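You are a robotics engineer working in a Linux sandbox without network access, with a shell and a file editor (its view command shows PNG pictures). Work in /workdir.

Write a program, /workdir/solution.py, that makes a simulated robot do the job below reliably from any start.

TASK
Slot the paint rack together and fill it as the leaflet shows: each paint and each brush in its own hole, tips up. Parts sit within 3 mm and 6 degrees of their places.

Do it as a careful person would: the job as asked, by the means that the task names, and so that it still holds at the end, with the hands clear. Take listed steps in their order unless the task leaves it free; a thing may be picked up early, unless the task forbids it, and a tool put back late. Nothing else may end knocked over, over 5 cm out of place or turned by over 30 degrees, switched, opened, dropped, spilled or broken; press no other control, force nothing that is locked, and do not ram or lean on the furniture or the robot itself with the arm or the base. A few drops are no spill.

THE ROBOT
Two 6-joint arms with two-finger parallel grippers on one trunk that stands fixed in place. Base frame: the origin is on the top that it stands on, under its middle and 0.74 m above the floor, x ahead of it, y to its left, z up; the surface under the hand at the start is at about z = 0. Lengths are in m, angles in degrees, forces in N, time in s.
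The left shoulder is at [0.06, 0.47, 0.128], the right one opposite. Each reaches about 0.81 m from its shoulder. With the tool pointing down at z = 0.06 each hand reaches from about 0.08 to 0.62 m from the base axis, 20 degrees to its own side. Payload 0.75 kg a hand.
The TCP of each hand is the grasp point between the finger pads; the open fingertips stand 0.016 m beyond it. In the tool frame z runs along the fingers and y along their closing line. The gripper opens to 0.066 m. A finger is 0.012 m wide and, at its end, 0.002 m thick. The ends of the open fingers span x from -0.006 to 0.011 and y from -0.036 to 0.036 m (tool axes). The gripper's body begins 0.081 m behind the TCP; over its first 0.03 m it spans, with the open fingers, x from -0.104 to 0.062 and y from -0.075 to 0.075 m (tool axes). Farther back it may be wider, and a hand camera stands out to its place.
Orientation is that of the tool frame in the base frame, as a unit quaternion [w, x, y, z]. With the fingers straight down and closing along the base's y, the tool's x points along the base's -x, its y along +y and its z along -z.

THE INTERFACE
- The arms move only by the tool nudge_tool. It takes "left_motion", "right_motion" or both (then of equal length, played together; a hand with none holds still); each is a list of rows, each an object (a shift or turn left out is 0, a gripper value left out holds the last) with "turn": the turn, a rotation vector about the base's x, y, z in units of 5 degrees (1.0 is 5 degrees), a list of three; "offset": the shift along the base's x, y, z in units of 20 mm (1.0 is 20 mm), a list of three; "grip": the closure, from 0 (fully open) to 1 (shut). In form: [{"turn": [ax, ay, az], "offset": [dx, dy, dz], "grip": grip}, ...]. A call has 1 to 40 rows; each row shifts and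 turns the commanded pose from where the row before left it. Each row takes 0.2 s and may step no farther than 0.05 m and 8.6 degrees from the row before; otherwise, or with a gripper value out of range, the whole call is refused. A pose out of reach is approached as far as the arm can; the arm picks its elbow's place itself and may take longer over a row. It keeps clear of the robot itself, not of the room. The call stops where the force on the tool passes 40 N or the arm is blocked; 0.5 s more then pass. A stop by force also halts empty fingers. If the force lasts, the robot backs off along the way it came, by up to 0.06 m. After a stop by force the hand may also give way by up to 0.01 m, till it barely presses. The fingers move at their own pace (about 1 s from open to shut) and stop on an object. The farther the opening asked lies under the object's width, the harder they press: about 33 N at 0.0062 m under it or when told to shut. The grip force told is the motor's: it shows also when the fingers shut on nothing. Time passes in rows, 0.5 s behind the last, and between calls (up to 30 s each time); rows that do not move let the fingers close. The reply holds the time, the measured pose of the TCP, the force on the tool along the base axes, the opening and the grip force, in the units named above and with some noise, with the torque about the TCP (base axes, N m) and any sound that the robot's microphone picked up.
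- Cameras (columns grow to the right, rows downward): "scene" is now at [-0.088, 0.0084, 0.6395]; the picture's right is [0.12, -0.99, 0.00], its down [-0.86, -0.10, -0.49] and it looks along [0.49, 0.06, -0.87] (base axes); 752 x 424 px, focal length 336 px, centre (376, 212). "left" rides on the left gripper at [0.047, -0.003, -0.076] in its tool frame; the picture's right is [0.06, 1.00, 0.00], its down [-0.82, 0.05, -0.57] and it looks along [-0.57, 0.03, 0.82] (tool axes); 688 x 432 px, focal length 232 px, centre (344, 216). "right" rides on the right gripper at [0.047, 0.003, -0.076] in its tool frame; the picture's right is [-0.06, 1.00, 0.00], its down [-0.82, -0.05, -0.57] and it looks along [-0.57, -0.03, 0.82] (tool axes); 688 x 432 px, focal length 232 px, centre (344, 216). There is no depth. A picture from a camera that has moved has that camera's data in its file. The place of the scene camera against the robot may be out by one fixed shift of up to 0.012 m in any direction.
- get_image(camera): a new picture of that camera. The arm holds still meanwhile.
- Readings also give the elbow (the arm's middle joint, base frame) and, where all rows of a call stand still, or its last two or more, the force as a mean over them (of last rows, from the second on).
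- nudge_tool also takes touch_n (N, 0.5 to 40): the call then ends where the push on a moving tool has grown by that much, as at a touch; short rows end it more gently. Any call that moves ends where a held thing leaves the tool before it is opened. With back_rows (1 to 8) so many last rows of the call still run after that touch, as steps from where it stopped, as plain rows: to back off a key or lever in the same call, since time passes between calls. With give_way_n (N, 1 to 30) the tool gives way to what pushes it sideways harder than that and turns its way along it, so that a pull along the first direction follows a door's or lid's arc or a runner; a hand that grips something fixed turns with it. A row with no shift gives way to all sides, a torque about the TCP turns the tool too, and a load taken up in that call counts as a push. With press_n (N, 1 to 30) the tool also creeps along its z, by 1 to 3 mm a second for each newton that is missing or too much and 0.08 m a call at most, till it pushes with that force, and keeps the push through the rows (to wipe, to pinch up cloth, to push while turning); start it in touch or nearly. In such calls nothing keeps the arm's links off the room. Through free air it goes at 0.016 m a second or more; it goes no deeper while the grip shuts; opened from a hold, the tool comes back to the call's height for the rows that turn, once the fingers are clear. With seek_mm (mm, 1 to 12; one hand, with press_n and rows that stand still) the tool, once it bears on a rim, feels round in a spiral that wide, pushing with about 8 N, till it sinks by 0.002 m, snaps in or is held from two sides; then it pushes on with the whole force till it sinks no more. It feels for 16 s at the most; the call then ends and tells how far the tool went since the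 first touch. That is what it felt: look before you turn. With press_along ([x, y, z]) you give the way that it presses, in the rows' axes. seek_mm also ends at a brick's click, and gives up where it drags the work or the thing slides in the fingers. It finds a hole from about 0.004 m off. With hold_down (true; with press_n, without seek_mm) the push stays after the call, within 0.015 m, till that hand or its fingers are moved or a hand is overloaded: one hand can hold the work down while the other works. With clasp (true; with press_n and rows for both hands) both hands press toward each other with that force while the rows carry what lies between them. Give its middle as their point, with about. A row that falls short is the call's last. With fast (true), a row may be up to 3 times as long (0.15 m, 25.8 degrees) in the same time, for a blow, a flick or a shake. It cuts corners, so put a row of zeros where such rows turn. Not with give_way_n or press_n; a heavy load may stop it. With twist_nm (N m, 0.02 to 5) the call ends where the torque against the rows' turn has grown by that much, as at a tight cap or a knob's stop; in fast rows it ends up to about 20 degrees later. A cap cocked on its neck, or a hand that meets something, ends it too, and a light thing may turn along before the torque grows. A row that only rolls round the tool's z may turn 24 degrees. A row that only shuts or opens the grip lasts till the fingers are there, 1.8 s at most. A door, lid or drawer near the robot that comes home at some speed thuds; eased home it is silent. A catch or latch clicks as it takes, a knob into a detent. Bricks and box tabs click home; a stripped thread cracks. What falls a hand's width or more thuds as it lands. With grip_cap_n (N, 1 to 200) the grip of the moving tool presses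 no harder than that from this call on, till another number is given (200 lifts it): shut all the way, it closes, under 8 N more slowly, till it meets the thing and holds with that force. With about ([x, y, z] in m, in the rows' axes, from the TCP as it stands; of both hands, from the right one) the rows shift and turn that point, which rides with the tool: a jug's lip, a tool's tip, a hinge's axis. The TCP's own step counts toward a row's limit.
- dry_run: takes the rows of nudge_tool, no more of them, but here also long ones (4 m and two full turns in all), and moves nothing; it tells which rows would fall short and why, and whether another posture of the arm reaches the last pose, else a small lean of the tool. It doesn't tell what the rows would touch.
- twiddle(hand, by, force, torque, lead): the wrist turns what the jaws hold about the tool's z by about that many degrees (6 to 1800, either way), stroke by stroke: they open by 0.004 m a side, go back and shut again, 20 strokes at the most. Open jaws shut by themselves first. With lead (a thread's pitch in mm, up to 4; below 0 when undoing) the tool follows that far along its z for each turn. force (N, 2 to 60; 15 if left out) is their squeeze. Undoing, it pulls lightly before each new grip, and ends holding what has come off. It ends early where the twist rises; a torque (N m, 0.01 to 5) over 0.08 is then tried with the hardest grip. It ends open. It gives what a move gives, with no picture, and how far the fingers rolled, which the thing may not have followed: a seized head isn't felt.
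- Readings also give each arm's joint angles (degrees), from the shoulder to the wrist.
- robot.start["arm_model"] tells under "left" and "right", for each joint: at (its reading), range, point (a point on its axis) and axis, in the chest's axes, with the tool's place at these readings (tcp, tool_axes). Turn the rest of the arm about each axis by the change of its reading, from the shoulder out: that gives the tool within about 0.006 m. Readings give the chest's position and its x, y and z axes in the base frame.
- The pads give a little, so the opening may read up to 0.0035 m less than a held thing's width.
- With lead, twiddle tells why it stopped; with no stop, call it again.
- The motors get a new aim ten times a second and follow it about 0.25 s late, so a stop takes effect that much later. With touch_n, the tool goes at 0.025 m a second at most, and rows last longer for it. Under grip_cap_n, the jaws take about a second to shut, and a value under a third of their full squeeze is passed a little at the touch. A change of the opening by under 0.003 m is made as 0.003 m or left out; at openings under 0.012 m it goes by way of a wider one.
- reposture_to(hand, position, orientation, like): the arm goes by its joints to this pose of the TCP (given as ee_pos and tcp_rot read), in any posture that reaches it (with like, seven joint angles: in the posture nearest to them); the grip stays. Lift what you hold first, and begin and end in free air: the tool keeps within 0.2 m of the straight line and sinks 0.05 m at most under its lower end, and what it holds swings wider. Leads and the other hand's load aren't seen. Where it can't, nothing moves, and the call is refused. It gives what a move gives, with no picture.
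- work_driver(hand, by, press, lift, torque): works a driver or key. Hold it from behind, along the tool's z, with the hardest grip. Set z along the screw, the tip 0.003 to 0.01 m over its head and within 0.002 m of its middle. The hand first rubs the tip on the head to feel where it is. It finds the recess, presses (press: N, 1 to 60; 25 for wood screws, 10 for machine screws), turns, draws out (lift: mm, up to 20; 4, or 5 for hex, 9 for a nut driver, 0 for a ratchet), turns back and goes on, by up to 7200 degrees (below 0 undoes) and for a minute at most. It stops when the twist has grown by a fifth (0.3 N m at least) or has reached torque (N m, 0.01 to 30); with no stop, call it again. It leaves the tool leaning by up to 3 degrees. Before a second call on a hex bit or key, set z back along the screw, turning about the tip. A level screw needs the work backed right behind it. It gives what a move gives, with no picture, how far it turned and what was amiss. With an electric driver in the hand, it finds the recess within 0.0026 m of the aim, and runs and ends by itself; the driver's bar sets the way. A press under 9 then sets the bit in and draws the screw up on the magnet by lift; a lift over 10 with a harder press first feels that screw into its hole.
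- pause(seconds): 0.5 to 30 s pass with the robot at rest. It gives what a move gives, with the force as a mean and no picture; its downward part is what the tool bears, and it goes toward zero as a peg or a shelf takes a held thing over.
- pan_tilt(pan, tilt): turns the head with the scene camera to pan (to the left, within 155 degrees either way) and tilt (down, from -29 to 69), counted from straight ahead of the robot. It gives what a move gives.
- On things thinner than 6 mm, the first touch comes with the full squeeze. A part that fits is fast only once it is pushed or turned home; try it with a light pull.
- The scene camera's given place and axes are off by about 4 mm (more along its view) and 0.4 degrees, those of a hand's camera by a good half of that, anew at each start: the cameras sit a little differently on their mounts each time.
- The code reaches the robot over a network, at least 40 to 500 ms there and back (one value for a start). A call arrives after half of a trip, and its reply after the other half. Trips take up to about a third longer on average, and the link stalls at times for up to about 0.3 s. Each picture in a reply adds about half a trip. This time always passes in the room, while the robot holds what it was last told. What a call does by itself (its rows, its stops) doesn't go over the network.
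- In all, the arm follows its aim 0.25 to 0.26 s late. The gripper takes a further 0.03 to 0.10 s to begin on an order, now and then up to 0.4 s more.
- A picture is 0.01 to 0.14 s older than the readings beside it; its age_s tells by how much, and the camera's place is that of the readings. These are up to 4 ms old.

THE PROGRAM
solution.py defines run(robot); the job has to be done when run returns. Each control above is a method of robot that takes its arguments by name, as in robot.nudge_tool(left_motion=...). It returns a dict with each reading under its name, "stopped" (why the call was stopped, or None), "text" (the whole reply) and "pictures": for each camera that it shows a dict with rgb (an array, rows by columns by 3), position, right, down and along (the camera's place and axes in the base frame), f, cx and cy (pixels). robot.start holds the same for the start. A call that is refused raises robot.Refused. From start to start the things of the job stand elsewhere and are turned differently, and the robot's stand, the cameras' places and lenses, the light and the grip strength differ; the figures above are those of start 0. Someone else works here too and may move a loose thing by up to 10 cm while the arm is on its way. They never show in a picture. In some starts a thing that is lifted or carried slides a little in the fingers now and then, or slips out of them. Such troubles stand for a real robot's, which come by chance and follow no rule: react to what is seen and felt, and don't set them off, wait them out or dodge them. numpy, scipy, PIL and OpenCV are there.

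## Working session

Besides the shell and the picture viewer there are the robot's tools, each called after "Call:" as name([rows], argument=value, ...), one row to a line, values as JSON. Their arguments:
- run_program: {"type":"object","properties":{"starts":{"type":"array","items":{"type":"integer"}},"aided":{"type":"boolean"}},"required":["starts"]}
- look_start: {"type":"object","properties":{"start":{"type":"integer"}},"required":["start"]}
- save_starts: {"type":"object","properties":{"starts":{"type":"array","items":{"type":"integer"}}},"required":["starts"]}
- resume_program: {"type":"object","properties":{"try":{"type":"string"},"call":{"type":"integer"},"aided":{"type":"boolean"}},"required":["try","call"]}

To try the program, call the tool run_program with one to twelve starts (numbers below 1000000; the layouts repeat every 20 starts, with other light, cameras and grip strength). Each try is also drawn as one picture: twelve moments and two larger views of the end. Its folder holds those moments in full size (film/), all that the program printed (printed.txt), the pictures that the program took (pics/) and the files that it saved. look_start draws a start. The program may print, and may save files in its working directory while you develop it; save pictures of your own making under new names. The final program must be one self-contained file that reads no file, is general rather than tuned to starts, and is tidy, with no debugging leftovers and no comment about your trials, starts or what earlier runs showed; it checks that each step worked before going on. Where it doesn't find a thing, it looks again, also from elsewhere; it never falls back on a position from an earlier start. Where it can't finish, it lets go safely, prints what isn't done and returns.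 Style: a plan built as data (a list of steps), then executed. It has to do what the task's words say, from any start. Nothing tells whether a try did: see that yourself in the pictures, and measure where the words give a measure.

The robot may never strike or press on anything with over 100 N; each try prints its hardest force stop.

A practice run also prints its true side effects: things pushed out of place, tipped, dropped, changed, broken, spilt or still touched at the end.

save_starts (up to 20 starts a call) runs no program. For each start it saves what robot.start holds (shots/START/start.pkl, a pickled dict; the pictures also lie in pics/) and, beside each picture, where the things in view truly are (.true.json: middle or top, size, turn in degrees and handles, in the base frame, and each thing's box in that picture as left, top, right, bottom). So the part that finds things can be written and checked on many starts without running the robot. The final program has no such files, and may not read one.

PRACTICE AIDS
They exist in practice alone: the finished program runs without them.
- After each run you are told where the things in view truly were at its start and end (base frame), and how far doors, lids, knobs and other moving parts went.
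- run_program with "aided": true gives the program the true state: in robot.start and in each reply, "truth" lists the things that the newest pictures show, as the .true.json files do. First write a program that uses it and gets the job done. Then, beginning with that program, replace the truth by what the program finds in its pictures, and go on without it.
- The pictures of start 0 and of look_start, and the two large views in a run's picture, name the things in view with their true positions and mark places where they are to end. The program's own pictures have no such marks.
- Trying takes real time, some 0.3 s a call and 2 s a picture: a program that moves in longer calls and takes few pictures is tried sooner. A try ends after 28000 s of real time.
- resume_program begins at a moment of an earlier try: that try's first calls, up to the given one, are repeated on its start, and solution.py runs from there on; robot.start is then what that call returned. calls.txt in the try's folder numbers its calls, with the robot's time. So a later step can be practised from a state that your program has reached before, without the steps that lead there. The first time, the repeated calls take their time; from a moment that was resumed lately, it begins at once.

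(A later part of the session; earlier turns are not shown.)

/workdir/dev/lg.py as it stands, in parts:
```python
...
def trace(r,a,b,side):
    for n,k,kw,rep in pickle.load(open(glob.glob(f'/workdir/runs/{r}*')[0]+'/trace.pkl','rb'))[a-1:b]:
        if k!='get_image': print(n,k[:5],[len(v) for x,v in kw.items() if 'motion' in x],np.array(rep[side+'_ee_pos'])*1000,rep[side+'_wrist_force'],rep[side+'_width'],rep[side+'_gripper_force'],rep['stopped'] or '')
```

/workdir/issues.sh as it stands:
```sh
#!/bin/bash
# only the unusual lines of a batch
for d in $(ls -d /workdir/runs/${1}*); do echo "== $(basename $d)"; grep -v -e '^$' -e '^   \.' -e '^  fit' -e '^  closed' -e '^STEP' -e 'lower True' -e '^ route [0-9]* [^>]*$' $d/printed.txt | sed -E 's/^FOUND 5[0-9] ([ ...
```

Call:
run_program(starts=[45,47,48,50,52,53,54,55,56,57,58,59], aided=true)

```text
start 45: the program ran to its end; ended at 1535 s after 977 calls; force stops 0; side effects: none; picture: runs/025_start45/film.png
truly, at the start (base frame, m): slotted rack base middle [0.379, 0.049, 0.011], turned 87.0 degrees; riser block middle [0.23, -0.311, 0.015], turned 107.0 degrees; stepped side panel middle [0.448, 0.269, 0.046], turned -179.0 degrees; stepped side panel middle [0.406, 0.268, 0.046], turned -179.0 degrees; notched back panel middle [0.49, 0.27, 0.055], turned -89.0 degrees; upper hole plate middle [0.388, -0.274, 0.015], turned 93.0 degrees; lower hole plate middle [0.311, -0.269, 0.014], turned -91.0 degrees; black paint dropper middle [0.217, 0.401, 0.04], turned 16.0 degrees; grey paint dropper middle [0.25, -0.112, 0.04], turned 167.0 degrees; white paint dropper middle [0.185, 0.248, 0.04], turned 64.0 degrees; yellow paint dropper middle [0.323, 0.332, 0.04], turned 85.0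 degrees; brown paint dropper middle [0.399, 0.374, 0.04], turned -143.0 degrees; green paint dropper middle [0.294, 0.199, 0.04], turned 36.0 degrees; short orange brush middle [0.514, -0.276, 0.074], turned -83.0 degrees; short teal brush middle [0.509, -0.225, 0.074], turned -83.0 degrees; ribbed parts rest middle [0.381, -0.22, 0.007], turned -90.0 degrees
truly, at the end (base frame, m): slotted rack base middle [0.38, 0.049, 0.011], turned 86.0 degrees; stepped side panel middle [0.374, -0.036, 0.043], turned 86.0 degrees; stepped side panel middle [0.386, 0.135, 0.043], turned 86.0 degrees; notched back panel middle [0.333, 0.053, 0.062], turned 86.0 degrees; upper hole plate middle [0.363, 0.05, 0.077], turned -94.0 degrees; lower hole plate middle [0.411, 0.047, 0.045], turned -94.0 degrees; black paint dropper middle [0.358, -0.009, 0.082], turned 176.0 degrees; grey paint dropper middle [0.361, 0.03, 0.082], turned 133.0 degrees; white paint dropper middle [0.364, 0.071, 0.082], turned 29.0 degrees; yellow paint dropper middle [0.367, 0.11, 0.082], turned 21.0 degrees; brown paint dropper middle [0.41, 0.028, 0.052], turned 18.0 degrees; green paint dropper middle [0.413, 0.067, 0.052], turned -29.0 degrees; short orange brush middle [0.41, -0.01, 0.078], turned -49.0 degrees; short teal brush middle [0.417, 0.106, 0.078], turned -49.0 degrees; slotted parts holder middle [0.448, 0.269, 0.013], turned -89.0 degrees; ribbed parts rest middle [0.381, -0.22, 0.007], turned -90.0 degrees

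start 47: the program ran to its end; ended at 1432 s after 967 calls; force stops 0; side effects: none; picture: runs/025_start47/film.png
truly, at the start (base frame, m): slotted rack base middle [0.354, -0.009, 0.011], turned -86.0 degrees; riser block middle [0.209, -0.264, 0.015], turned -94.0 degrees; stepped side panel middle [0.35, 0.212, 0.046], turned -180.0 degrees; stepped side panel middle [0.308, 0.212, 0.046], turned -180.0 degrees; notched back panel middle [0.392, 0.212, 0.055], turned -90.0 degrees; upper hole plate middle [0.385, -0.259, 0.017], turned -94.0 degrees; lower hole plate middle [0.058, -0.208, 0.003], turned 76.0 degrees; black paint dropper middle [0.238, 0.122, 0.04], turned 150.0 degrees; grey paint dropper middle [0.289, 0.319, 0.04], turned 62.0 degrees; white paint dropper middle [0.223, -0.052, 0.04], turned -33.0 degrees; yellow paint dropper middle [0.236, 0.354, 0.04], turned -8.0 degrees; brown paint dropper middle [0.225, -0.124, 0.04], turned 128.0 degrees; green paint dropper middle [0.23, 0.183, 0.04], turned -15.0 degrees; short orange brush middle [0.515, -0.355, 0.074], turned -99.0 degrees; short teal brush middle [0.524, -0.303, 0.074], turned -99.0 degrees; slotted parts holder middle [0.35, 0.212, 0.013], turned -90.0 degrees
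truly, at the end (base frame, m): slotted rack base middle [0.354, -0.008, 0.011], turned -86.0 degrees; riser block middle [0.372, -0.006, 0.027], turned 94.0 degrees; stepped side panel middle [0.361, -0.093, 0.043], turned -86.0 degrees; stepped side panel middle [0.348, 0.078, 0.043], turned -86.0 degrees; notched back panel middle [0.401, -0.004, 0.062], turned 94.0 degrees; upper hole plate middle [0.373, -0.007, 0.077], turned 94.0 degrees; lower hole plate middle [0.324, -0.01, 0.045], turned 94.0 degrees; black paint dropper middle [0.369, 0.053, 0.082], turned 110.0 degrees; grey paint dropper middle [0.371, 0.013, 0.082], turned -99.0 degrees; white paint dropper middle [0.375, -0.026, 0.082], turned 121.0 degrees; yellow paint dropper middle [0.377, -0.066, 0.082], turned 162.0 degrees; brown paint dropper middle [0.323, 0.011, 0.052], turned 163.0 degrees; green paint dropper middle [0.326, -0.03, 0.052], turned 4.0 degrees; short orange brush middle [0.322, 0.052, 0.078], turned -70.0 degrees; short teal brush middle [0.329, -0.069, 0.078], turned -56.0 degrees; ribbed parts rest middle [0.346, -0.256, 0.007], turned -94.0 degrees

start 48: the program ran to its end; ended at 1348 s after 929 calls; force stops 0; side effects: none; picture: runs/025_start48/film.png
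truly, at the start (base frame, m): slotted rack base middle [0.276, -0.022, 0.011], turned -11.0 degrees; riser block middle [0.073, -0.304, 0.015], turned 40.0 degrees; stepped side panel middle [0.321, 0.27, 0.046], turned -180.0 degrees; stepped side panel middle [0.279, 0.27, 0.046], turned -180.0 degrees; notched back panel middle [0.363, 0.27, 0.055], turned -90.0 degrees; upper hole plate middle [0.303, -0.249, 0.017], turned -101.0 degrees; lower hole plate middle [0.207, -0.226, 0.017], turned 81.0 degrees; black paint dropper middle [0.084, 0.218, 0.04], turned -110.0 degrees; grey paint dropper middle [0.101, 0.141, 0.04], turned 10.0 degrees; white paint dropper middle [0.452, 0.275, 0.04], turned -96.0 degrees; yellow paint dropper middle [0.155, 0.303, 0.04], turned 120.0 degrees; brown paint dropper middle [0.19, 0.379, 0.012], turned -117.0 degrees; green paint dropper middle [0.156, 0.23, 0.04], turned -175.0 degrees; short orange brush middle [0.424, -0.287, 0.074], turned -72.0 degrees; short teal brush middle [0.408, -0.238, 0.074], turned -72.0 degrees; brush stand block middle [0.416, -0.263, 0.02], turned 18.0 degrees
truly, at the end (base frame, m): slotted rack base middle [0.276, -0.021, 0.011], turned -11.0 degrees; riser block middle [0.28, -0.004, 0.027], turned 169.0 degrees; stepped side panel middle [0.192, -0.005, 0.043], turned -11.0 degrees; stepped side panel middle [0.361, -0.038, 0.043], turned -11.0 degrees; notched back panel middle [0.286, 0.024, 0.062], turned -11.0 degrees; upper hole plate middle [0.28, -0.004, 0.077], turned -11.0 degrees; lower hole plate middle [0.271, -0.052, 0.045], turned -11.0 degrees; black paint dropper middle [0.221, 0.007, 0.082], turned -31.0 degrees; grey paint dropper middle [0.26, 0.0, 0.082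], turned 119.0 degrees; white paint dropper middle [0.3, -0.008, 0.082], turned -107.0 degrees; yellow paint dropper middle [0.34, -0.016, 0.082], turned -131.0 degrees; brown paint dropper middle [0.251, -0.049, 0.052], turned -101.0 degrees; green paint dropper middle [0.292, -0.056, 0.052], turned 8.0 degrees; short orange brush middle [0.214, -0.043, 0.078], turned -71.0 degrees; short teal brush middle [0.332, -0.064, 0.078], turned 95.0 degrees; brush stand block middle [0.415, -0.263, 0.02], turned 18.0 degrees

start 50: the program ran to its end; ended at 1590 s after 762 calls; force stops 0; side effects: none; picture: runs/025_start50/film.png
truly, at the start (base frame, m): slotted rack base middle [0.295, -0.023, 0.011], turned -86.0 degrees; riser block middle [0.036, -0.196, 0.015], turned 54.0 degrees; stepped side panel middle [0.385, 0.229, 0.046], turned 173.0 degrees; stepped side panel middle [0.343, 0.234, 0.046], turned 173.0 degrees; notched back panel middle [0.426, 0.225, 0.055], turned -97.0 degrees; upper hole plate middle [0.433, -0.127, 0.003], turned -74.0 degrees; lower hole plate middle [0.272, -0.28, 0.017], turned -116.0 degrees; black paint dropper middle [0.119, 0.102, 0.04], turned 75.0 degrees; grey paint dropper middle [0.161, -0.155, 0.04], turned -28.0 degrees; white paint dropper middle [0.355, 0.135, 0.04], turned -109.0 degrees; yellow paint dropper middle [0.24, 0.19, 0.04], turned 69.0 degrees; brown paint dropper middle [0.056, 0.324, 0.04], turned -72.0 degrees; green paint dropper middle [0.093, 0.153, 0.04], turned -178.0 degrees; short orange brush middle [0.448, -0.387, 0.074], turned -100.0 degrees; short teal brush middle [0.457, -0.336, 0.074], turned -100.0 degrees; slotted parts holder middle [0.385, 0.229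, 0.013], turned -97.0 degrees
truly, at the end (base frame, m): slotted rack base middle [0.296, -0.024, 0.011], turned -87.0 degrees; riser block middle [0.314, -0.023, 0.027], turned -87.0 degrees; stepped side panel middle [0.291, 0.062, 0.043], turned -87.0 degrees; stepped side panel middle [0.301, -0.11, 0.043], turned -87.0 degrees; notched back panel middle [0.343, -0.022, 0.062], turned -87.0 degrees; upper hole plate middle [0.289, -0.025, 0.068], turned -86.0 degrees; lower hole plate middle [0.266, -0.026, 0.045], turned -87.0 degrees; black paint dropper middle [0.119, 0.102, 0.04], turned 75.0 degrees; grey paint dropper middle [0.161, -0.155, 0.04], turned -28.0 degrees; white paint dropper middle [0.355, 0.135, 0.04], turned -109.0 degrees; yellow paint dropper middle [0.24, 0.19, 0.04], turned 69.0 degrees; brown paint dropper middle [0.056, 0.324, 0.04], turned -72.0 degrees; green paint dropper middle [0.093, 0.153, 0.04], turned -178.0 degrees; short orange brush middle [0.448, -0.387, 0.074], turned -100.0 degrees; short teal brush middle [0.457, -0.336, 0.074], turned -100.0 degrees; brush stand block middle [0.453, -0.362, 0.02], turned -10.0 degrees

start 52: the program ran to its end; ended at 1637 s after 906 calls; force stops 0; side effects: none; picture: runs/025_start52/film.png
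truly, at the start (base frame, m): slotted rack base middle [0.296, -0.025, 0.011], turned -90.0 degrees; riser block middle [0.201, -0.25, 0.015], turned -88.0 degrees; stepped side panel middle [0.404, 0.225, 0.046], turned 170.0 degrees; stepped side panel middle [0.362, 0.232, 0.046], turned 170.0 degrees; notched back panel middle [0.445, 0.218, 0.055], turned -100.0 degrees; upper hole plate middle [0.312, -0.323, 0.017], turned -74.0 degrees; lower hole plate middle [0.087, -0.257, 0.003], turned -80.0 degrees; black paint dropper middle [0.385, 0.124, 0.04], turned -179.0 degrees; grey paint dropper middle [0.233, 0.131, 0.04], turned -25.0 degrees; white paint dropper middle [0.414, -0.032, 0.04], turned -33.0 degrees; yellow paint dropper middle [0.244, 0.275, 0.04], turned 18.0 degrees; brown paint dropper middle [0.119, 0.278, 0.04], turned -4.0 degrees; green paint dropper middle [0.319, 0.369, 0.04], turned 99.0 degrees; short orange brush middle [0.48, -0.384, 0.074], turned -79.0 degrees; short teal brush middle [0.47, -0.333, 0.074], turned -79.0 degrees; slotted parts holder middle [0.404, 0.225, 0.013], turned -100.0 degrees
truly, at the end (base frame, m): slotted rack base middle [0.296, -0.025, 0.011], turned -90.0 degrees; riser block middle [0.314, -0.025, 0.027], turned -90.0 degrees; stepped side panel middle [0.297, 0.061, 0.043], turned -90.0 degrees; stepped side panel middle [0.297, -0.111, 0.043], turned -90.0 degrees; notched back panel middle [0.344, -0.025, 0.062], turned 90.0 degrees; upper hole plate middle [0.315, -0.025, 0.077], turned -90.0 degrees; lower hole plate middle [0.266, -0.025, 0.045], turned 90.0 degrees; black paint dropper middle [0.315, 0.034, 0.082], turned 136.0 degrees; grey paint dropper middle [0.315, -0.005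, 0.082], turned -145.0 degrees; white paint dropper middle [0.316, -0.045, 0.082], turned -63.0 degrees; yellow paint dropper middle [0.315, -0.085, 0.082], turned 153.0 degrees; brown paint dropper middle [0.266, -0.006, 0.052], turned -170.0 degrees; green paint dropper middle [0.267, -0.046, 0.052], turned -65.0 degrees; short orange brush middle [0.264, 0.033, 0.078], turned 164.0 degrees; short teal brush middle [0.268, -0.087, 0.078], turned 135.0 degrees; brush stand block middle [0.475, -0.359, 0.02], turned 12.0 degrees

start 53: the program ran to its end; ended at 1281 s after 894 calls; force stops 0; side effects: none; picture: runs/025_start53/film.png
truly, at the start (base frame, m): slotted rack base middle [0.313, 0.027, 0.011], turned -86.0 degrees; riser block middle [0.143, -0.148, 0.015], turned -66.0 degrees; stepped side panel middle [0.416, 0.268, 0.046], turned -173.0 degrees; stepped side panel middle [0.374, 0.263, 0.046], turned -173.0 degrees; notched back panel middle [0.458, 0.273, 0.055], turned -83.0 degrees; upper hole plate middle [0.457, 0.042, 0.003], turned 109.0 degrees; lower hole plate middle [0.316, -0.266, 0.011], turned 45.0 degrees; black paint dropper middle [0.314, 0.224, 0.04], turned 68.0 degrees; grey paint dropper middle [0.549, 0.299, 0.04], turned -130.0 degrees; white paint dropper middle [0.046, 0.165, 0.04], turned -12.0 degrees; yellow paint dropper middle [0.284, 0.392, 0.04], turned 122.0 degrees; brown paint dropper middle [0.295, 0.173, 0.04], turned -30.0 degrees; green paint dropper middle [0.423, 0.415, 0.04], turned 117.0 degrees; short orange brush middle [0.538, -0.261, 0.074], turned -104.0 degrees; short teal brush middle [0.551, -0.21, 0.074], turned -104.0 degrees; ribbed parts rest middle [0.381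, -0.22, 0.007], turned -90.0 degrees
truly, at the end (base frame, m): slotted rack base middle [0.314, 0.027, 0.011], turned -86.0 degrees; riser block middle [0.332, 0.029, 0.027], turned 94.0 degrees; stepped side panel middle [0.308, 0.113, 0.043], turned -86.0 degrees; stepped side panel middle [0.32, -0.059, 0.043], turned -86.0 degrees; notched back panel middle [0.361, 0.03, 0.062], turned -86.0 degrees; upper hole plate middle [0.332, 0.029, 0.077], turned 94.0 degrees; lower hole plate middle [0.283, 0.025, 0.045], turned -86.0 degrees; black paint dropper middle [0.329, 0.088, 0.082], turned 42.0 degrees; grey paint dropper middle [0.332, 0.048, 0.082], turned 144.0 degrees; white paint dropper middle [0.334, 0.009, 0.082], turned -99.0 degrees; yellow paint dropper middle [0.337, -0.031, 0.082], turned -99.0 degrees; brown paint dropper middle [0.282, 0.045, 0.052], turned -56.0 degrees; green paint dropper middle [0.284, 0.005, 0.052], turned 30.0 degrees; short orange brush middle [0.281, 0.087, 0.078], turned -55.0 degrees; short teal brush middle [0.29, -0.033, 0.078], turned -85.0 degrees; slotted parts holder middle [0.416, 0.268, 0.013], turned -83.0 degrees

start 54: the program ran to its end; ended at 1265 s after 855 calls; force stops 0; side effects: none; picture: runs/025_start54/film.png
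truly, at the start (base frame, m): slotted rack base middle [0.325, -0.005, 0.011], turned -88.0 degrees; riser block middle [0.144, -0.11, 0.015], turned -37.0 degrees; stepped side panel middle [0.386, 0.307, 0.046], turned 154.0 degrees; stepped side panel middle [0.348, 0.325, 0.046], turned 154.0 degrees; notched back panel middle [0.424, 0.288, 0.055], turned -116.0 degrees; upper hole plate middle [0.363, -0.295, 0.016], turned -94.0 degrees; lower hole plate middle [0.281, -0.236, 0.017], turned 95.0 degrees; black paint dropper middle [0.229, 0.221, 0.04], turned -16.0 degrees; grey paint dropper middle [0.057, 0.335, 0.04], turned -172.0 degrees; white paint dropper middle [0.2, 0.144, 0.04], turned 174.0 degrees; yellow paint dropper middle [0.161, 0.051, 0.04], turned -33.0 degrees; brown paint dropper middle [0.169, 0.242, 0.04], turned 63.0 degrees; green paint dropper middle [0.462, -0.082, 0.04], turned -177.0 degrees; short orange brush middle [0.454, -0.33, 0.074], turned -101.0 degrees; short teal brush middle [0.464, -0.279, 0.074], turned -101.0 degrees; ribbed parts rest middle [0.312, -0.227, 0.007], turned -91.0 degrees
truly, at the end (base frame, m): slotted rack base middle [0.326, -0.005, 0.011], turned -88.0 degrees; riser block middle [0.344, -0.004, 0.027], turned -88.0 degrees; stepped side panel middle [0.323, 0.081, 0.043], turned -88.0 degrees; stepped side panel middle [0.329, -0.091, 0.043], turned -88.0 degrees; notched back panel middle [0.373, -0.004, 0.062], turned 92.0 degrees; upper hole plate middle [0.344, -0.005, 0.077], turned -88.0 degrees; lower hole plate middle [0.295, -0.007, 0.045], turned 92.0 degrees; black paint dropper middle [0.342, 0.055, 0.082], turned 121.0 degrees; grey paint dropper middle [0.344, 0.015,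 0.082], turned 100.0 degrees; white paint dropper middle [0.346, -0.026, 0.082], turned -169.0 degrees; yellow paint dropper middle [0.347, -0.065, 0.082], turned -117.0 degrees; brown paint dropper middle [0.295, 0.013, 0.052], turned 81.0 degrees; green paint dropper middle [0.297, -0.026, 0.052], turned -57.0 degrees; short orange brush middle [0.294, 0.051, 0.078], turned -175.0 degrees; short teal brush middle [0.3, -0.069, 0.078], turned 137.0 degrees; slotted parts holder middle [0.386, 0.307, 0.013], turned -116.0 degrees

start 55: the program ran to its end; ended at 1455 s after 946 calls; force stops 0; side effects: none; picture: runs/025_start55/film.png
truly, at the start (base frame, m): slotted rack base middle [0.227, -0.01, 0.011], turned 136.0 degrees; riser block middle [0.211, -0.342, 0.015], turned 85.0 degrees; stepped side panel middle [0.397, 0.221, 0.046], turned -167.0 degrees; stepped side panel middle [0.356, 0.211, 0.046], turned -167.0 degrees; notched back panel middle [0.438, 0.23, 0.055], turned -77.0 degrees; upper hole plate middle [0.356, -0.471, 0.003], turned -12.0 degrees; lower hole plate middle [0.309, -0.243, 0.017], turned -97.0 degrees; black paint dropper middle [0.079, 0.207, 0.04], turned 127.0 degrees; grey paint dropper middle [0.454, -0.008, 0.04], turned -120.0 degrees; white paint dropper middle [0.385, 0.018, 0.04], turned -150.0 degrees; yellow paint dropper middle [0.225, 0.162, 0.04], turned 44.0 degrees; brown paint dropper middle [0.33, 0.328, 0.04], turned -21.0 degrees; green paint dropper middle [0.196, 0.275, 0.04], turned -77.0 degrees; short orange brush middle [0.472, -0.341, 0.074], turned -87.0 degrees; short teal brush middle [0.469, -0.29, 0.074], turned -87.0 degrees; slotted parts holder middle [0.397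, 0.221, 0.013], turned -77.0 degrees
truly, at the end (base frame, m): slotted rack base middle [0.228, -0.01, 0.011], turned 136.0 degrees; stepped side panel middle [0.29, -0.069, 0.043], turned 136.0 degrees; stepped side panel middle [0.166, 0.049, 0.043], turned 136.0 degrees; notched back panel middle [0.196, -0.044, 0.062], turned -43.0 degrees; upper hole plate middle [0.216, -0.024, 0.077], turned 136.0 degrees; lower hole plate middle [0.25, 0.012, 0.045], turned -43.0 degrees; black paint dropper middle [0.259, -0.066, 0.082], turned -66.0 degrees; grey paint dropper middle [0.231, -0.038, 0.082], turned 32.0 degrees; white paint dropper middle [0.202, -0.011, 0.082], turned 106.0 degrees; yellow paint dropper middle [0.173, 0.017, 0.082], turned 60.0 degrees; brown paint dropper middle [0.264, -0.002, 0.052], turned 145.0 degrees; green paint dropper middle [0.236, 0.025, 0.052], turned 73.0 degrees; short orange brush middle [0.295, -0.03, 0.078], turned -57.0 degrees; short teal brush middle [0.207, 0.054, 0.078], turned -28.0 degrees; brush stand block middle [0.469, -0.316, 0.02], turned 4.0 degrees; ribbed parts rest middle [0.348, -0.247, 0.007], turned -97.0 degrees

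start 56: the program ran to its end; ended at 1335 s after 906 calls; force stops 0; side effects: none; picture: runs/025_start56/film.png
truly, at the start (base frame, m): slotted rack base middle [0.347, -0.039, 0.011], turned 31.0 degrees; riser block middle [0.215, -0.273, 0.015], turned -82.0 degrees; stepped side panel middle [0.395, 0.199, 0.046], turned -174.0 degrees; stepped side panel middle [0.354, 0.195, 0.046], turned -174.0 degrees; notched back panel middle [0.437, 0.203, 0.055], turned -84.0 degrees; upper hole plate middle [0.359, -0.332, 0.013], turned 82.0 degrees; lower hole plate middle [0.065, -0.179, 0.003], turned -91.0 degrees; black paint dropper middle [0.067, 0.137, 0.04], turned -117.0 degrees; grey paint dropper middle [0.163, 0.05, 0.04], turned 34.0 degrees; white paint dropper middle [0.252, 0.339, 0.04], turned 105.0 degrees; yellow paint dropper middle [0.212, 0.187, 0.04], turned 10.0 degrees; brown paint dropper middle [0.092, 0.04, 0.04], turned -76.0 degrees; green paint dropper middle [0.131, 0.267, 0.04], turned -92.0 degrees; short orange brush middle [0.447, -0.395, 0.074], turned -86.0 degrees; short teal brush middle [0.443, -0.343, 0.074], turned -86.0 degrees; leaflet middle [0.587, -0.013, 0.133], turned -91.0 degrees
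truly, at the end (base frame, m): slotted rack base middle [0.347, -0.04, 0.011], turned 31.0 degrees; riser block middle [0.337, -0.025, 0.027], turned -149.0 degrees; stepped side panel middle [0.273, -0.085, 0.043], turned 32.0 degrees; stepped side panel middle [0.42, 0.005, 0.043], turned 31.0 degrees; notched back panel middle [0.322, 0.0, 0.062], turned -149.0 degrees; upper hole plate middle [0.338, -0.025, 0.077], turned -149.0 degrees; lower hole plate middle [0.363, -0.066, 0.045], turned -149.0 degrees; black paint dropper middle [0.287, -0.056, 0.082], turned 64.0 degrees; grey paint dropper middle [0.321, -0.035, 0.082], turned 97.0 degrees; white paint dropper middle [0.355, -0.014, 0.082], turned -133.0 degrees; yellow paint dropper middle [0.39, 0.006, 0.082], turned 162.0 degrees; brown paint dropper middle [0.346, -0.076, 0.052], turned -179.0 degrees; green paint dropper middle [0.381, -0.056, 0.052], turned 74.0 degrees; short orange brush middle [0.313, -0.094, 0.078], turned -104.0 degrees; short teal brush middle [0.415, -0.035, 0.078], turned 91.0 degrees; brush stand block middle [0.444, -0.37, 0.02], turned 2.0 degrees

start 57: the program ran to its end; ended at 1630 s after 945 calls; force stops 0; side effects: none; picture: runs/025_start57/film.png
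truly, at the start (base frame, m): slotted rack base middle [0.346, 0.025, 0.011], turned -90.0 degrees; riser block middle [0.169, -0.24, 0.015], turned -125.0 degrees; stepped side panel middle [0.361, 0.263, 0.046], turned -179.0 degrees; stepped side panel middle [0.319, 0.262, 0.046], turned -179.0 degrees; notched back panel middle [0.403, 0.264, 0.055], turned -89.0 degrees; upper hole plate middle [0.487, -0.032, 0.003], turned -92.0 degrees; lower hole plate middle [0.361, -0.262, 0.017], turned -87.0 degrees; black paint dropper middle [0.175, 0.222, 0.04], turned 174.0 degrees; grey paint dropper middle [0.073, 0.247, 0.04], turned -78.0 degrees; white paint dropper middle [0.184, 0.069, 0.04], turned 62.0 degrees; yellow paint dropper middle [0.264, 0.4, 0.04], turned 152.0 degrees; brown paint dropper middle [0.232, 0.073, 0.04], turned 56.0 degrees; green paint dropper middle [0.486, 0.357, 0.04], turned 62.0 degrees; short orange brush middle [0.573, -0.301, 0.074], turned -59.0 degrees; short teal brush middle [0.546, -0.255, 0.074], turned -59.0 degrees; slotted parts holder middle [0.361, 0.263, 0.013], turned -89.0 degrees
truly, at the end (base frame, m): slotted rack base middle [0.346, 0.024, 0.011], turned -90.0 degrees; riser block middle [0.364, 0.025, 0.027], turned 90.0 degrees; stepped side panel middle [0.346, -0.062, 0.043], turned -90.0 degrees; stepped side panel middle [0.347, 0.11, 0.043], turned -90.0 degrees; notched back panel middle [0.393, 0.024, 0.062], turned 90.0 degrees; upper hole plate middle [0.365, 0.024, 0.077], turned -90.0 degrees; lower hole plate middle [0.316, 0.025, 0.045], turned 90.0 degrees; black paint dropper middle [0.364, 0.083, 0.082], turned -36.0 degrees; grey paint dropper middle [0.365, 0.043, 0.082], turned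 -169.0 degrees; white paint dropper middle [0.365, 0.004, 0.082], turned 2.0 degrees; yellow paint dropper middle [0.365, -0.036, 0.082], turned -12.0 degrees; brown paint dropper middle [0.315, 0.044, 0.052], turned 176.0 degrees; green paint dropper middle [0.315, 0.004, 0.052], turned -147.0 degrees; short orange brush middle [0.316, 0.085, 0.078], turned -15.0 degrees; short teal brush middle [0.316, -0.037, 0.078], turned -30.0 degrees; slotted parts holder middle [0.361, 0.263, 0.013], turned -89.0 degrees

start 58: the program ran to its end; ended at 1257 s after 872 calls; force stops 0; side effects: none; picture: runs/025_start58/film.png
truly, at the start (base frame, m): slotted rack base middle [0.363, -0.004, 0.011], turned -94.0 degrees; riser block middle [0.053, -0.209, 0.015], turned 69.0 degrees; stepped side panel middle [0.388, 0.257, 0.046], turned -155.0 degrees; stepped side panel middle [0.35, 0.239, 0.046], turned -155.0 degrees; notched back panel middle [0.426, 0.275, 0.055], turned -65.0 degrees; upper hole plate middle [0.265, -0.341, 0.017], turned -108.0 degrees; lower hole plate middle [0.232, -0.243, 0.017], turned -113.0 degrees; black paint dropper middle [0.266, 0.209, 0.04], turned 5.0 degrees; grey paint dropper middle [0.2, 0.242, 0.04], turned -49.0 degrees; white paint dropper middle [0.19, -0.002, 0.04], turned 146.0 degrees; yellow paint dropper middle [0.045, 0.134, 0.04], turned 159.0 degrees; brown paint dropper middle [0.237, 0.032, 0.04], turned -93.0 degrees; green paint dropper middle [0.163, 0.336, 0.04], turned 48.0 degrees; short orange brush middle [0.442, -0.369, 0.074], turned -90.0 degrees; short teal brush middle [0.442, -0.317, 0.074], turned -90.0 degrees; slotted parts holder middle [0.388, 0.257, 0.013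], turned -65.0 degrees
truly, at the end (base frame, m): slotted rack base middle [0.363, -0.005, 0.011], turned -94.0 degrees; riser block middle [0.381, -0.006, 0.027], turned -94.0 degrees; stepped side panel middle [0.37, 0.081, 0.043], turned -94.0 degrees; stepped side panel middle [0.357, -0.091, 0.043], turned -94.0 degrees; notched back panel middle [0.411, -0.008, 0.062], turned 86.0 degrees; upper hole plate middle [0.382, -0.006, 0.077], turned 86.0 degrees; lower hole plate middle [0.333, -0.002, 0.045], turned 86.0 degrees; black paint dropper middle [0.386, 0.053, 0.082], turned -44.0 degrees; grey paint dropper middle [0.383, 0.013, 0.082], turned 170.0 degrees; white paint dropper middle [0.381, -0.025, 0.082], turned 112.0 degrees; yellow paint dropper middle [0.378, -0.065, 0.082], turned 66.0 degrees; brown paint dropper middle [0.335, 0.017, 0.052], turned -142.0 degrees; green paint dropper middle [0.332, -0.023, 0.052], turned -76.0 degrees; short orange brush middle [0.339, 0.06, 0.078], turned -173.0 degrees; short teal brush middle [0.329, -0.062, 0.078], turned 54.0 degrees; brush stand block middle [0.442, -0.343, 0.02], turned 0.0 degrees

start 59: the program ran to its end; ended at 1487 s after 946 calls; force stops 0; side effects: none; picture: runs/025_start59/film.png
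truly, at the start (base frame, m): slotted rack base middle [0.327, -0.025, 0.011], turned -67.0 degrees; riser block middle [0.055, -0.183, 0.015], turned -34.0 degrees; stepped side panel middle [0.371, 0.22, 0.046], turned -180.0 degrees; stepped side panel middle [0.329, 0.22, 0.046], turned -180.0 degrees; notched back panel middle [0.413, 0.22, 0.055], turned -90.0 degrees; upper hole plate middle [0.309, -0.287, 0.017], turned -75.0 degrees; lower hole plate middle [0.233, -0.307, 0.017], turned -75.0 degrees; black paint dropper middle [0.16, 0.34, 0.04], turned -30.0 degrees; grey paint dropper middle [0.182, 0.064, 0.04], turned -12.0 degrees; white paint dropper middle [0.341, 0.323, 0.04], turned -132.0 degrees; yellow paint dropper middle [0.213, 0.146, 0.04], turned -160.0 degrees; brown paint dropper middle [0.143, 0.267, 0.04], turned 39.0 degrees; green paint dropper middle [0.36, 0.377, 0.04], turned -121.0 degrees; short orange brush middle [0.521, -0.349, 0.074], turned -84.0 degrees; slotted parts holder middle [0.371, 0.22, 0.013], turned -90.0 degrees; leaflet middle [0.577, -0.016, 0.133], turned -95.0 degrees
truly, at the end (base frame, m): slotted rack base middle [0.328, -0.024, 0.011], turned -67.0 degrees; riser block middle [0.344, -0.016, 0.027], turned 113.0 degrees; stepped side panel middle [0.294, 0.056, 0.043], turned -67.0 degrees; stepped side panel middle [0.362, -0.103, 0.043], turned -67.0 degrees; notched back panel middle [0.371, -0.005, 0.062], turned 113.0 degrees; upper hole plate middle [0.345, -0.017, 0.077], turned -67.0 degrees; lower hole plate middle [0.3, -0.036, 0.045], turned 113.0 degrees; black paint dropper middle [0.322, 0.039, 0.082], turned -172.0 degrees; grey paint dropper middle [0.337, 0.002, 0.082], turned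 -34.0 degrees; white paint dropper middle [0.352, -0.034, 0.082], turned -4.0 degrees; yellow paint dropper middle [0.369, -0.071, 0.082], turned 163.0 degrees; brown paint dropper middle [0.292, -0.016, 0.052], turned -88.0 degrees; green paint dropper middle [0.308, -0.054, 0.052], turned 8.0 degrees; short orange brush middle [0.279, 0.02, 0.078], turned 53.0 degrees; short teal brush middle [0.325, -0.089, 0.078], turned 176.0 degrees; ribbed parts rest middle [0.271, -0.297, 0.007], turned -75.0 degrees
```

```bash
cd /workdir; ./issues.sh 025 150
```

```text
== 025_start45
 lower False 138 15 [-0.9  0.4  8.5 -0.2 -0.1  0.1] tips [-0.   6.3 48.2] 0.0047
 route 374 _r[0,0,3]w14l0>l[0,0,3]w14l0
 route 894 r[0,0,56]w7l60>l[0,0,92]w10l15
END 977 1327 88
== 025_start47
 route 111 l[0,30,52]w6l45>r[0,6,50]w6l30
 lower False 261 24 [ 2.7 -0.5 28.   0.6 -1.6 -0.1] tips [-0.8  0.  71. ] 0.0054
END 967 1288 76
== 025_start48
END 929 1211 76
== 025_start50
 route 125 l[0,6,50]w6l40>r[0,-22,27]w6l30
upper plate: it does not sit in its place
GONE ['upper plate'] 114 116
GONE ['upper plate'] 114 129
FOUND 507 17 upper plate NONE
upper plate: the upper plate is nowhere to be seen
FOUND 557 16 upper plate NONE
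upper plate: the upper plate is nowhere to be seen
FOUND 607 19 upper plate NONE
upper plate: the upper plate is nowhere to be seen
FOUND 658 19 upper plate NONE
upper plate: the upper plate is nowhere to be seen
FOUND 708 20 upper plate NONE
upper plate: the upper plate is nowhere to be seen
FOUND 759 17 upper plate NONE
upper plate: the upper plate is nowhere to be seen
Not done: upper plate, black paint, grey paint, white paint, yellow paint, brown paint, green paint, orange brush, teal brush
END 762 1313 168
== 025_start52
END 906 1401 73
== 025_start53
END 894 1163 73
== 025_start54
END 855 1190 76
== 025_start55
END 946 1356 71
== 025_start56
END 906 1212 73
== 025_start57
 route 357 _r[0,0,3]w44l20>l[0,0,3]w14l0
END 945 1432 76
== 025_start58
END 872 1141 69
== 025_start59
 route 121 l[0,30,52]w6l45>r[0,6,50]w6l30
END 946 1335 73
```

```bash
cd /workdir && nproc; awk "/^STEP/{p=0} /^STEP upper/{p=1} p" runs/025_start50/printed.txt | grep -v '^$' | grep -v '   \. fit' | cut -c1-130 | head -36
```

```text
2
STEP upper plate 382 688 700
 route 390 r[0,0,3]w14l0
  fit upper plate [99] [-0.1  0.  -0.2 -0.2  0.7 -0. ] 0.99 288
  fit upper plate [100] [ 0.3  0.1 -0.1 -0.  -0.   0.1] 0.99 245
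  closed 397 9 [ 0.9  0.4  0.2  0.2  0.2 -0.5] 0.0133
  fitw upper plate [101, 102] [ 0.5 -0.4  0.2  0.2 -0.2  0.8] 0.86 418 err [-6.  -1.7  0.1]
  fit base [104, 103] [-0.3 -0.2  0.2 -0.   0.2 -0. ] 0.9 538
  fitw upper plate [103, 104] [ 0.4 -0.5  0.1  0.1 -0.6  1. ] 0.9 577 err [-5.8 -0.8  0.2]
  fit base [106, 105] [-0.   0.4  0.2  0.   0.   0. ] 0.77 544
  fitw upper plate [105, 106] [ 0.  -0.  -0.   0.  -0.1 -0. ] 0.9 579 err [-5.8 -1.3 -0.1]
   . 421 [ 0.7 -0.5 14.7 -0.2 -0.4  0. ] [-1.7, -1.6, 1.7]
   . 422 [-0.6  0.4 11.9 -0.1 -0.1  0.1] [4.9, 8.6, 1.7]
   . 423 [-1.   0.6 11.6 -0.   0.   0.1] [-3.1, -6.0, -3.9]
   . 424 [-0.5  0.3 11.8 -0.1 -0.1  0.1] [-1.1, -0.1, -2.6]
   . 425 [ 0.2 -0.7 13.4 -0.3 -0.3  0. ] [-0.8, -2.4, -2.6]
   . 426 [-1.1  0.3 12.  -0.1  0.   0.1] [6.1, 9.8, 1.5]
   . 427 [ 0.5 -0.1 15.7 -0.3 -0.3 -0. ] [-4.4, -7.5, -2.9]
   . 428 [ 0.   0.6 15.7 -0.2 -0.1  0.2] [0.5, 0.7, -1.5]
   . 429 [ 0.1  0.6 15.7 -0.2 -0.1  0.2] [-4.1, -6.9, 0.0]
   . 430 [ 0.8 -0.2 15.4 -0.3 -0.3  0.2] [-4.7, -7.8, 0.0]
   . 431 [-0.4  0.9 10.   0.   0.2  0.3] [1.6, 1.4, 4.3]
   . 432 [ 0.   0.2  7.2 -0.1  0.   0. ] [4.7, 8.8, 1.4]
   . 433 [ 0.4  0.   6.9 -0.2 -0.1  0. ] [-5.4, -10.0, -1.0]
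   . 434 [ 0.1  0.   5.1 -0.1 -0.  -0. ] [1.9, 2.6, 3.9]
   . 435 [ 0.2  0.2  1.7 -0.1  0.  -0. ] [-2.2, -2.5, 1.8]
   . 436 [0.3 0.1 0.3 0.  0.1 0.1] [0.2, -0.3, 6.5]
   . 437 [ 1.4 -0.1  0.  -0.1 -0.2  0.1] [1.6, 6.2, 10.0]
   . 438 [ 1.  -0.1 -0.  -0.1 -0.2  0.1] [6.9, 13.3, 6.8]
 lower True 420 18 [ 1.  -0.1 -0.  -0.1 -0.2  0.1] tips [ 0.2 -0.6  2.7] 0.013
  fit base [108, 107] [-0.1  0.6 -0.   0.  -0.1  0. ] 0.7 567
  fitw upper plate [107, 108] [-0.2 -0.  -0.2 -0.3 -0.5  0. ] 0.87 462 err [-5.6 -0.7 -0.1]
  fit rack [110, 109] [-0.  -1.1  0.1  0.1 -0.2 -0. ] 0.47 1228
  fitw upper plate [109, 110] [-1.1 -0.7  1.1 -1.2  0.7 -0.9] 0.21 619 err [ -9.1   2.4 -51.9]
  fit rack [112, 111, 113] [ 0.3 -0.6 -0.3 -0.   0.   0. ] 0.35 1800
  fitw upper plate [111, 112, 113] [-0.3 -0.9  0.4 -0.1  0.7  0.2] 0.13 854 err [18.8  0.2  9.4]
upper plate: it does not sit in its place
```

```bash
cd /workdir && python3 - <<'E'
from dev.lg import *
trace('025_start50',438,452,'right')
L=log('025_start50')
for i in (107,108,109,110,111,112,113): print(i,L[i]['cam'],L[i]['call'],[(t['name'][:6],t['centre'],t['yaw'],t['tilt']) for t in L[i]['truth'] or [] if any(k in t['name'] for k in('upper','side','lower','back'))])
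ims=[cv2.imread(L[i]['file']) for i in (107,108,109,110)]
ims=[cv2.resize(a,(600,377)) for a in ims]
cv2.imwrite('v/a.jpg',np.vstack([np.hstack(ims[:2]),np.hstack(ims[2:])]))
E
```

```text
438 nudge [1] [309.4 -21.8  94.3] [6.9, 13.3, 6.8] 0.013 28.2 
439 pause [] [309.5 -22.3  94.6] [7.6, 12.0, 6.6] 0.013 27.9 
442 nudge [1] [309.5 -22.2  94.6] [7.2, 9.8, 1.7] 0.013 27.7 
443 nudge [1] [309.4 -21.7  94.6] [7.6, 13.1, 2.1] 0.0209 0.1 
444 nudge [14] [310.7 -24.6 147. ] [1.7, 3.4, -5.6] 0.0209 0.0 
445 pause [] [310.9 -24.5 147.7] [1.3, 3.3, -5.5] 0.0209 0.0 
448 nudge [40] [303.6 -55.3 149.4] [4.2, 11.1, -1.8] 0.0658 0.0 
449 nudge [8] [281.8 -63.  131.7] [3.0, 10.2, -1.8] 0.0658 0.2 
450 pause [] [281.7 -63.1 131.7] [2.7, 10.3, -1.8] 0.0658 0.1 
107 left 440 [('steppe', [0.291, 0.062, 0.043], -87.0, 0), ('steppe', [0.301, -0.109, 0.043], -87.0, 0), ('notche', [0.343, -0.02, 0.062], -87.0, 1), ('upper ', [0.314, -0.022, 0.077], -87.0, 0), ('lower ', [0.266, -0.025, 0.045], -87.0, 0)]
108 right 441 [('steppe', [0.291, 0.062, 0.043], -87.0, 0), ('steppe', [0.301, -0.109, 0.043], -87.0, 0), ('notche', [0.343, -0.02, 0.062], -87.0, 1), ('upper ', [0.314, -0.022, 0.077], -87.0, 0), ('lower ', [0.266, -0.025, 0.045], -87.0, 0)]
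109 left 446 [('steppe', [0.291, 0.062, 0.043], -87.0, 1), ('steppe', [0.301, -0.11, 0.043], -87.0, 0), ('notche', [0.343, -0.022, 0.062], -87.0, 0), ('upper ', [0.316, -0.027, 0.13], -87.0, 1), ('lower ', [0.266, -0.026, 0.045], -87.0, 0)]
110 right 447 [('steppe', [0.291, 0.062, 0.043], -87.0, 1), ('steppe', [0.301, -0.11, 0.043], -87.0, 0), ('notche', [0.343, -0.022, 0.062], -87.0, 0), ('upper ', [0.316, -0.027, 0.13], -87.0, 1), ('lower ', [0.266, -0.026, 0.045], -87.0, 0)]
111 left 451 [('steppe', [0.291, 0.062, 0.043], -87.0, 0), ('steppe', [0.301, -0.11, 0.043], -87.0, 0), ('notche', [0.343, -0.022, 0.062], -87.0, 0), ('upper ', [0.289, -0.025, 0.068], -86.0, 59), ('lower ', [0.266, -0.026, 0.045], -87.0, 0)]
112 right 452 [('steppe', [0.291, 0.062, 0.043], -87.0, 0), ('steppe', [0.301, -0.11, 0.043], -87.0, 0), ('notche', [0.343, -0.022, 0.062], -87.0, 0), ('upper ', [0.289, -0.025, 0.068], -86.0, 59), ('lower ', [0.266, -0.026, 0.045], -87.0, 0)]
113 scene 453 [('steppe', [0.291, 0.062, 0.043], -87.0, 0), ('steppe', [0.301, -0.11, 0.043], -87.0, 0), ('notche', [0.343, -0.022, 0.062], -87.0, 0), ('upper ', [0.289, -0.025, 0.068], -86.0, 59), ('lower ', [0.266, -0.026, 0.045], -87.0, 0)]
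```

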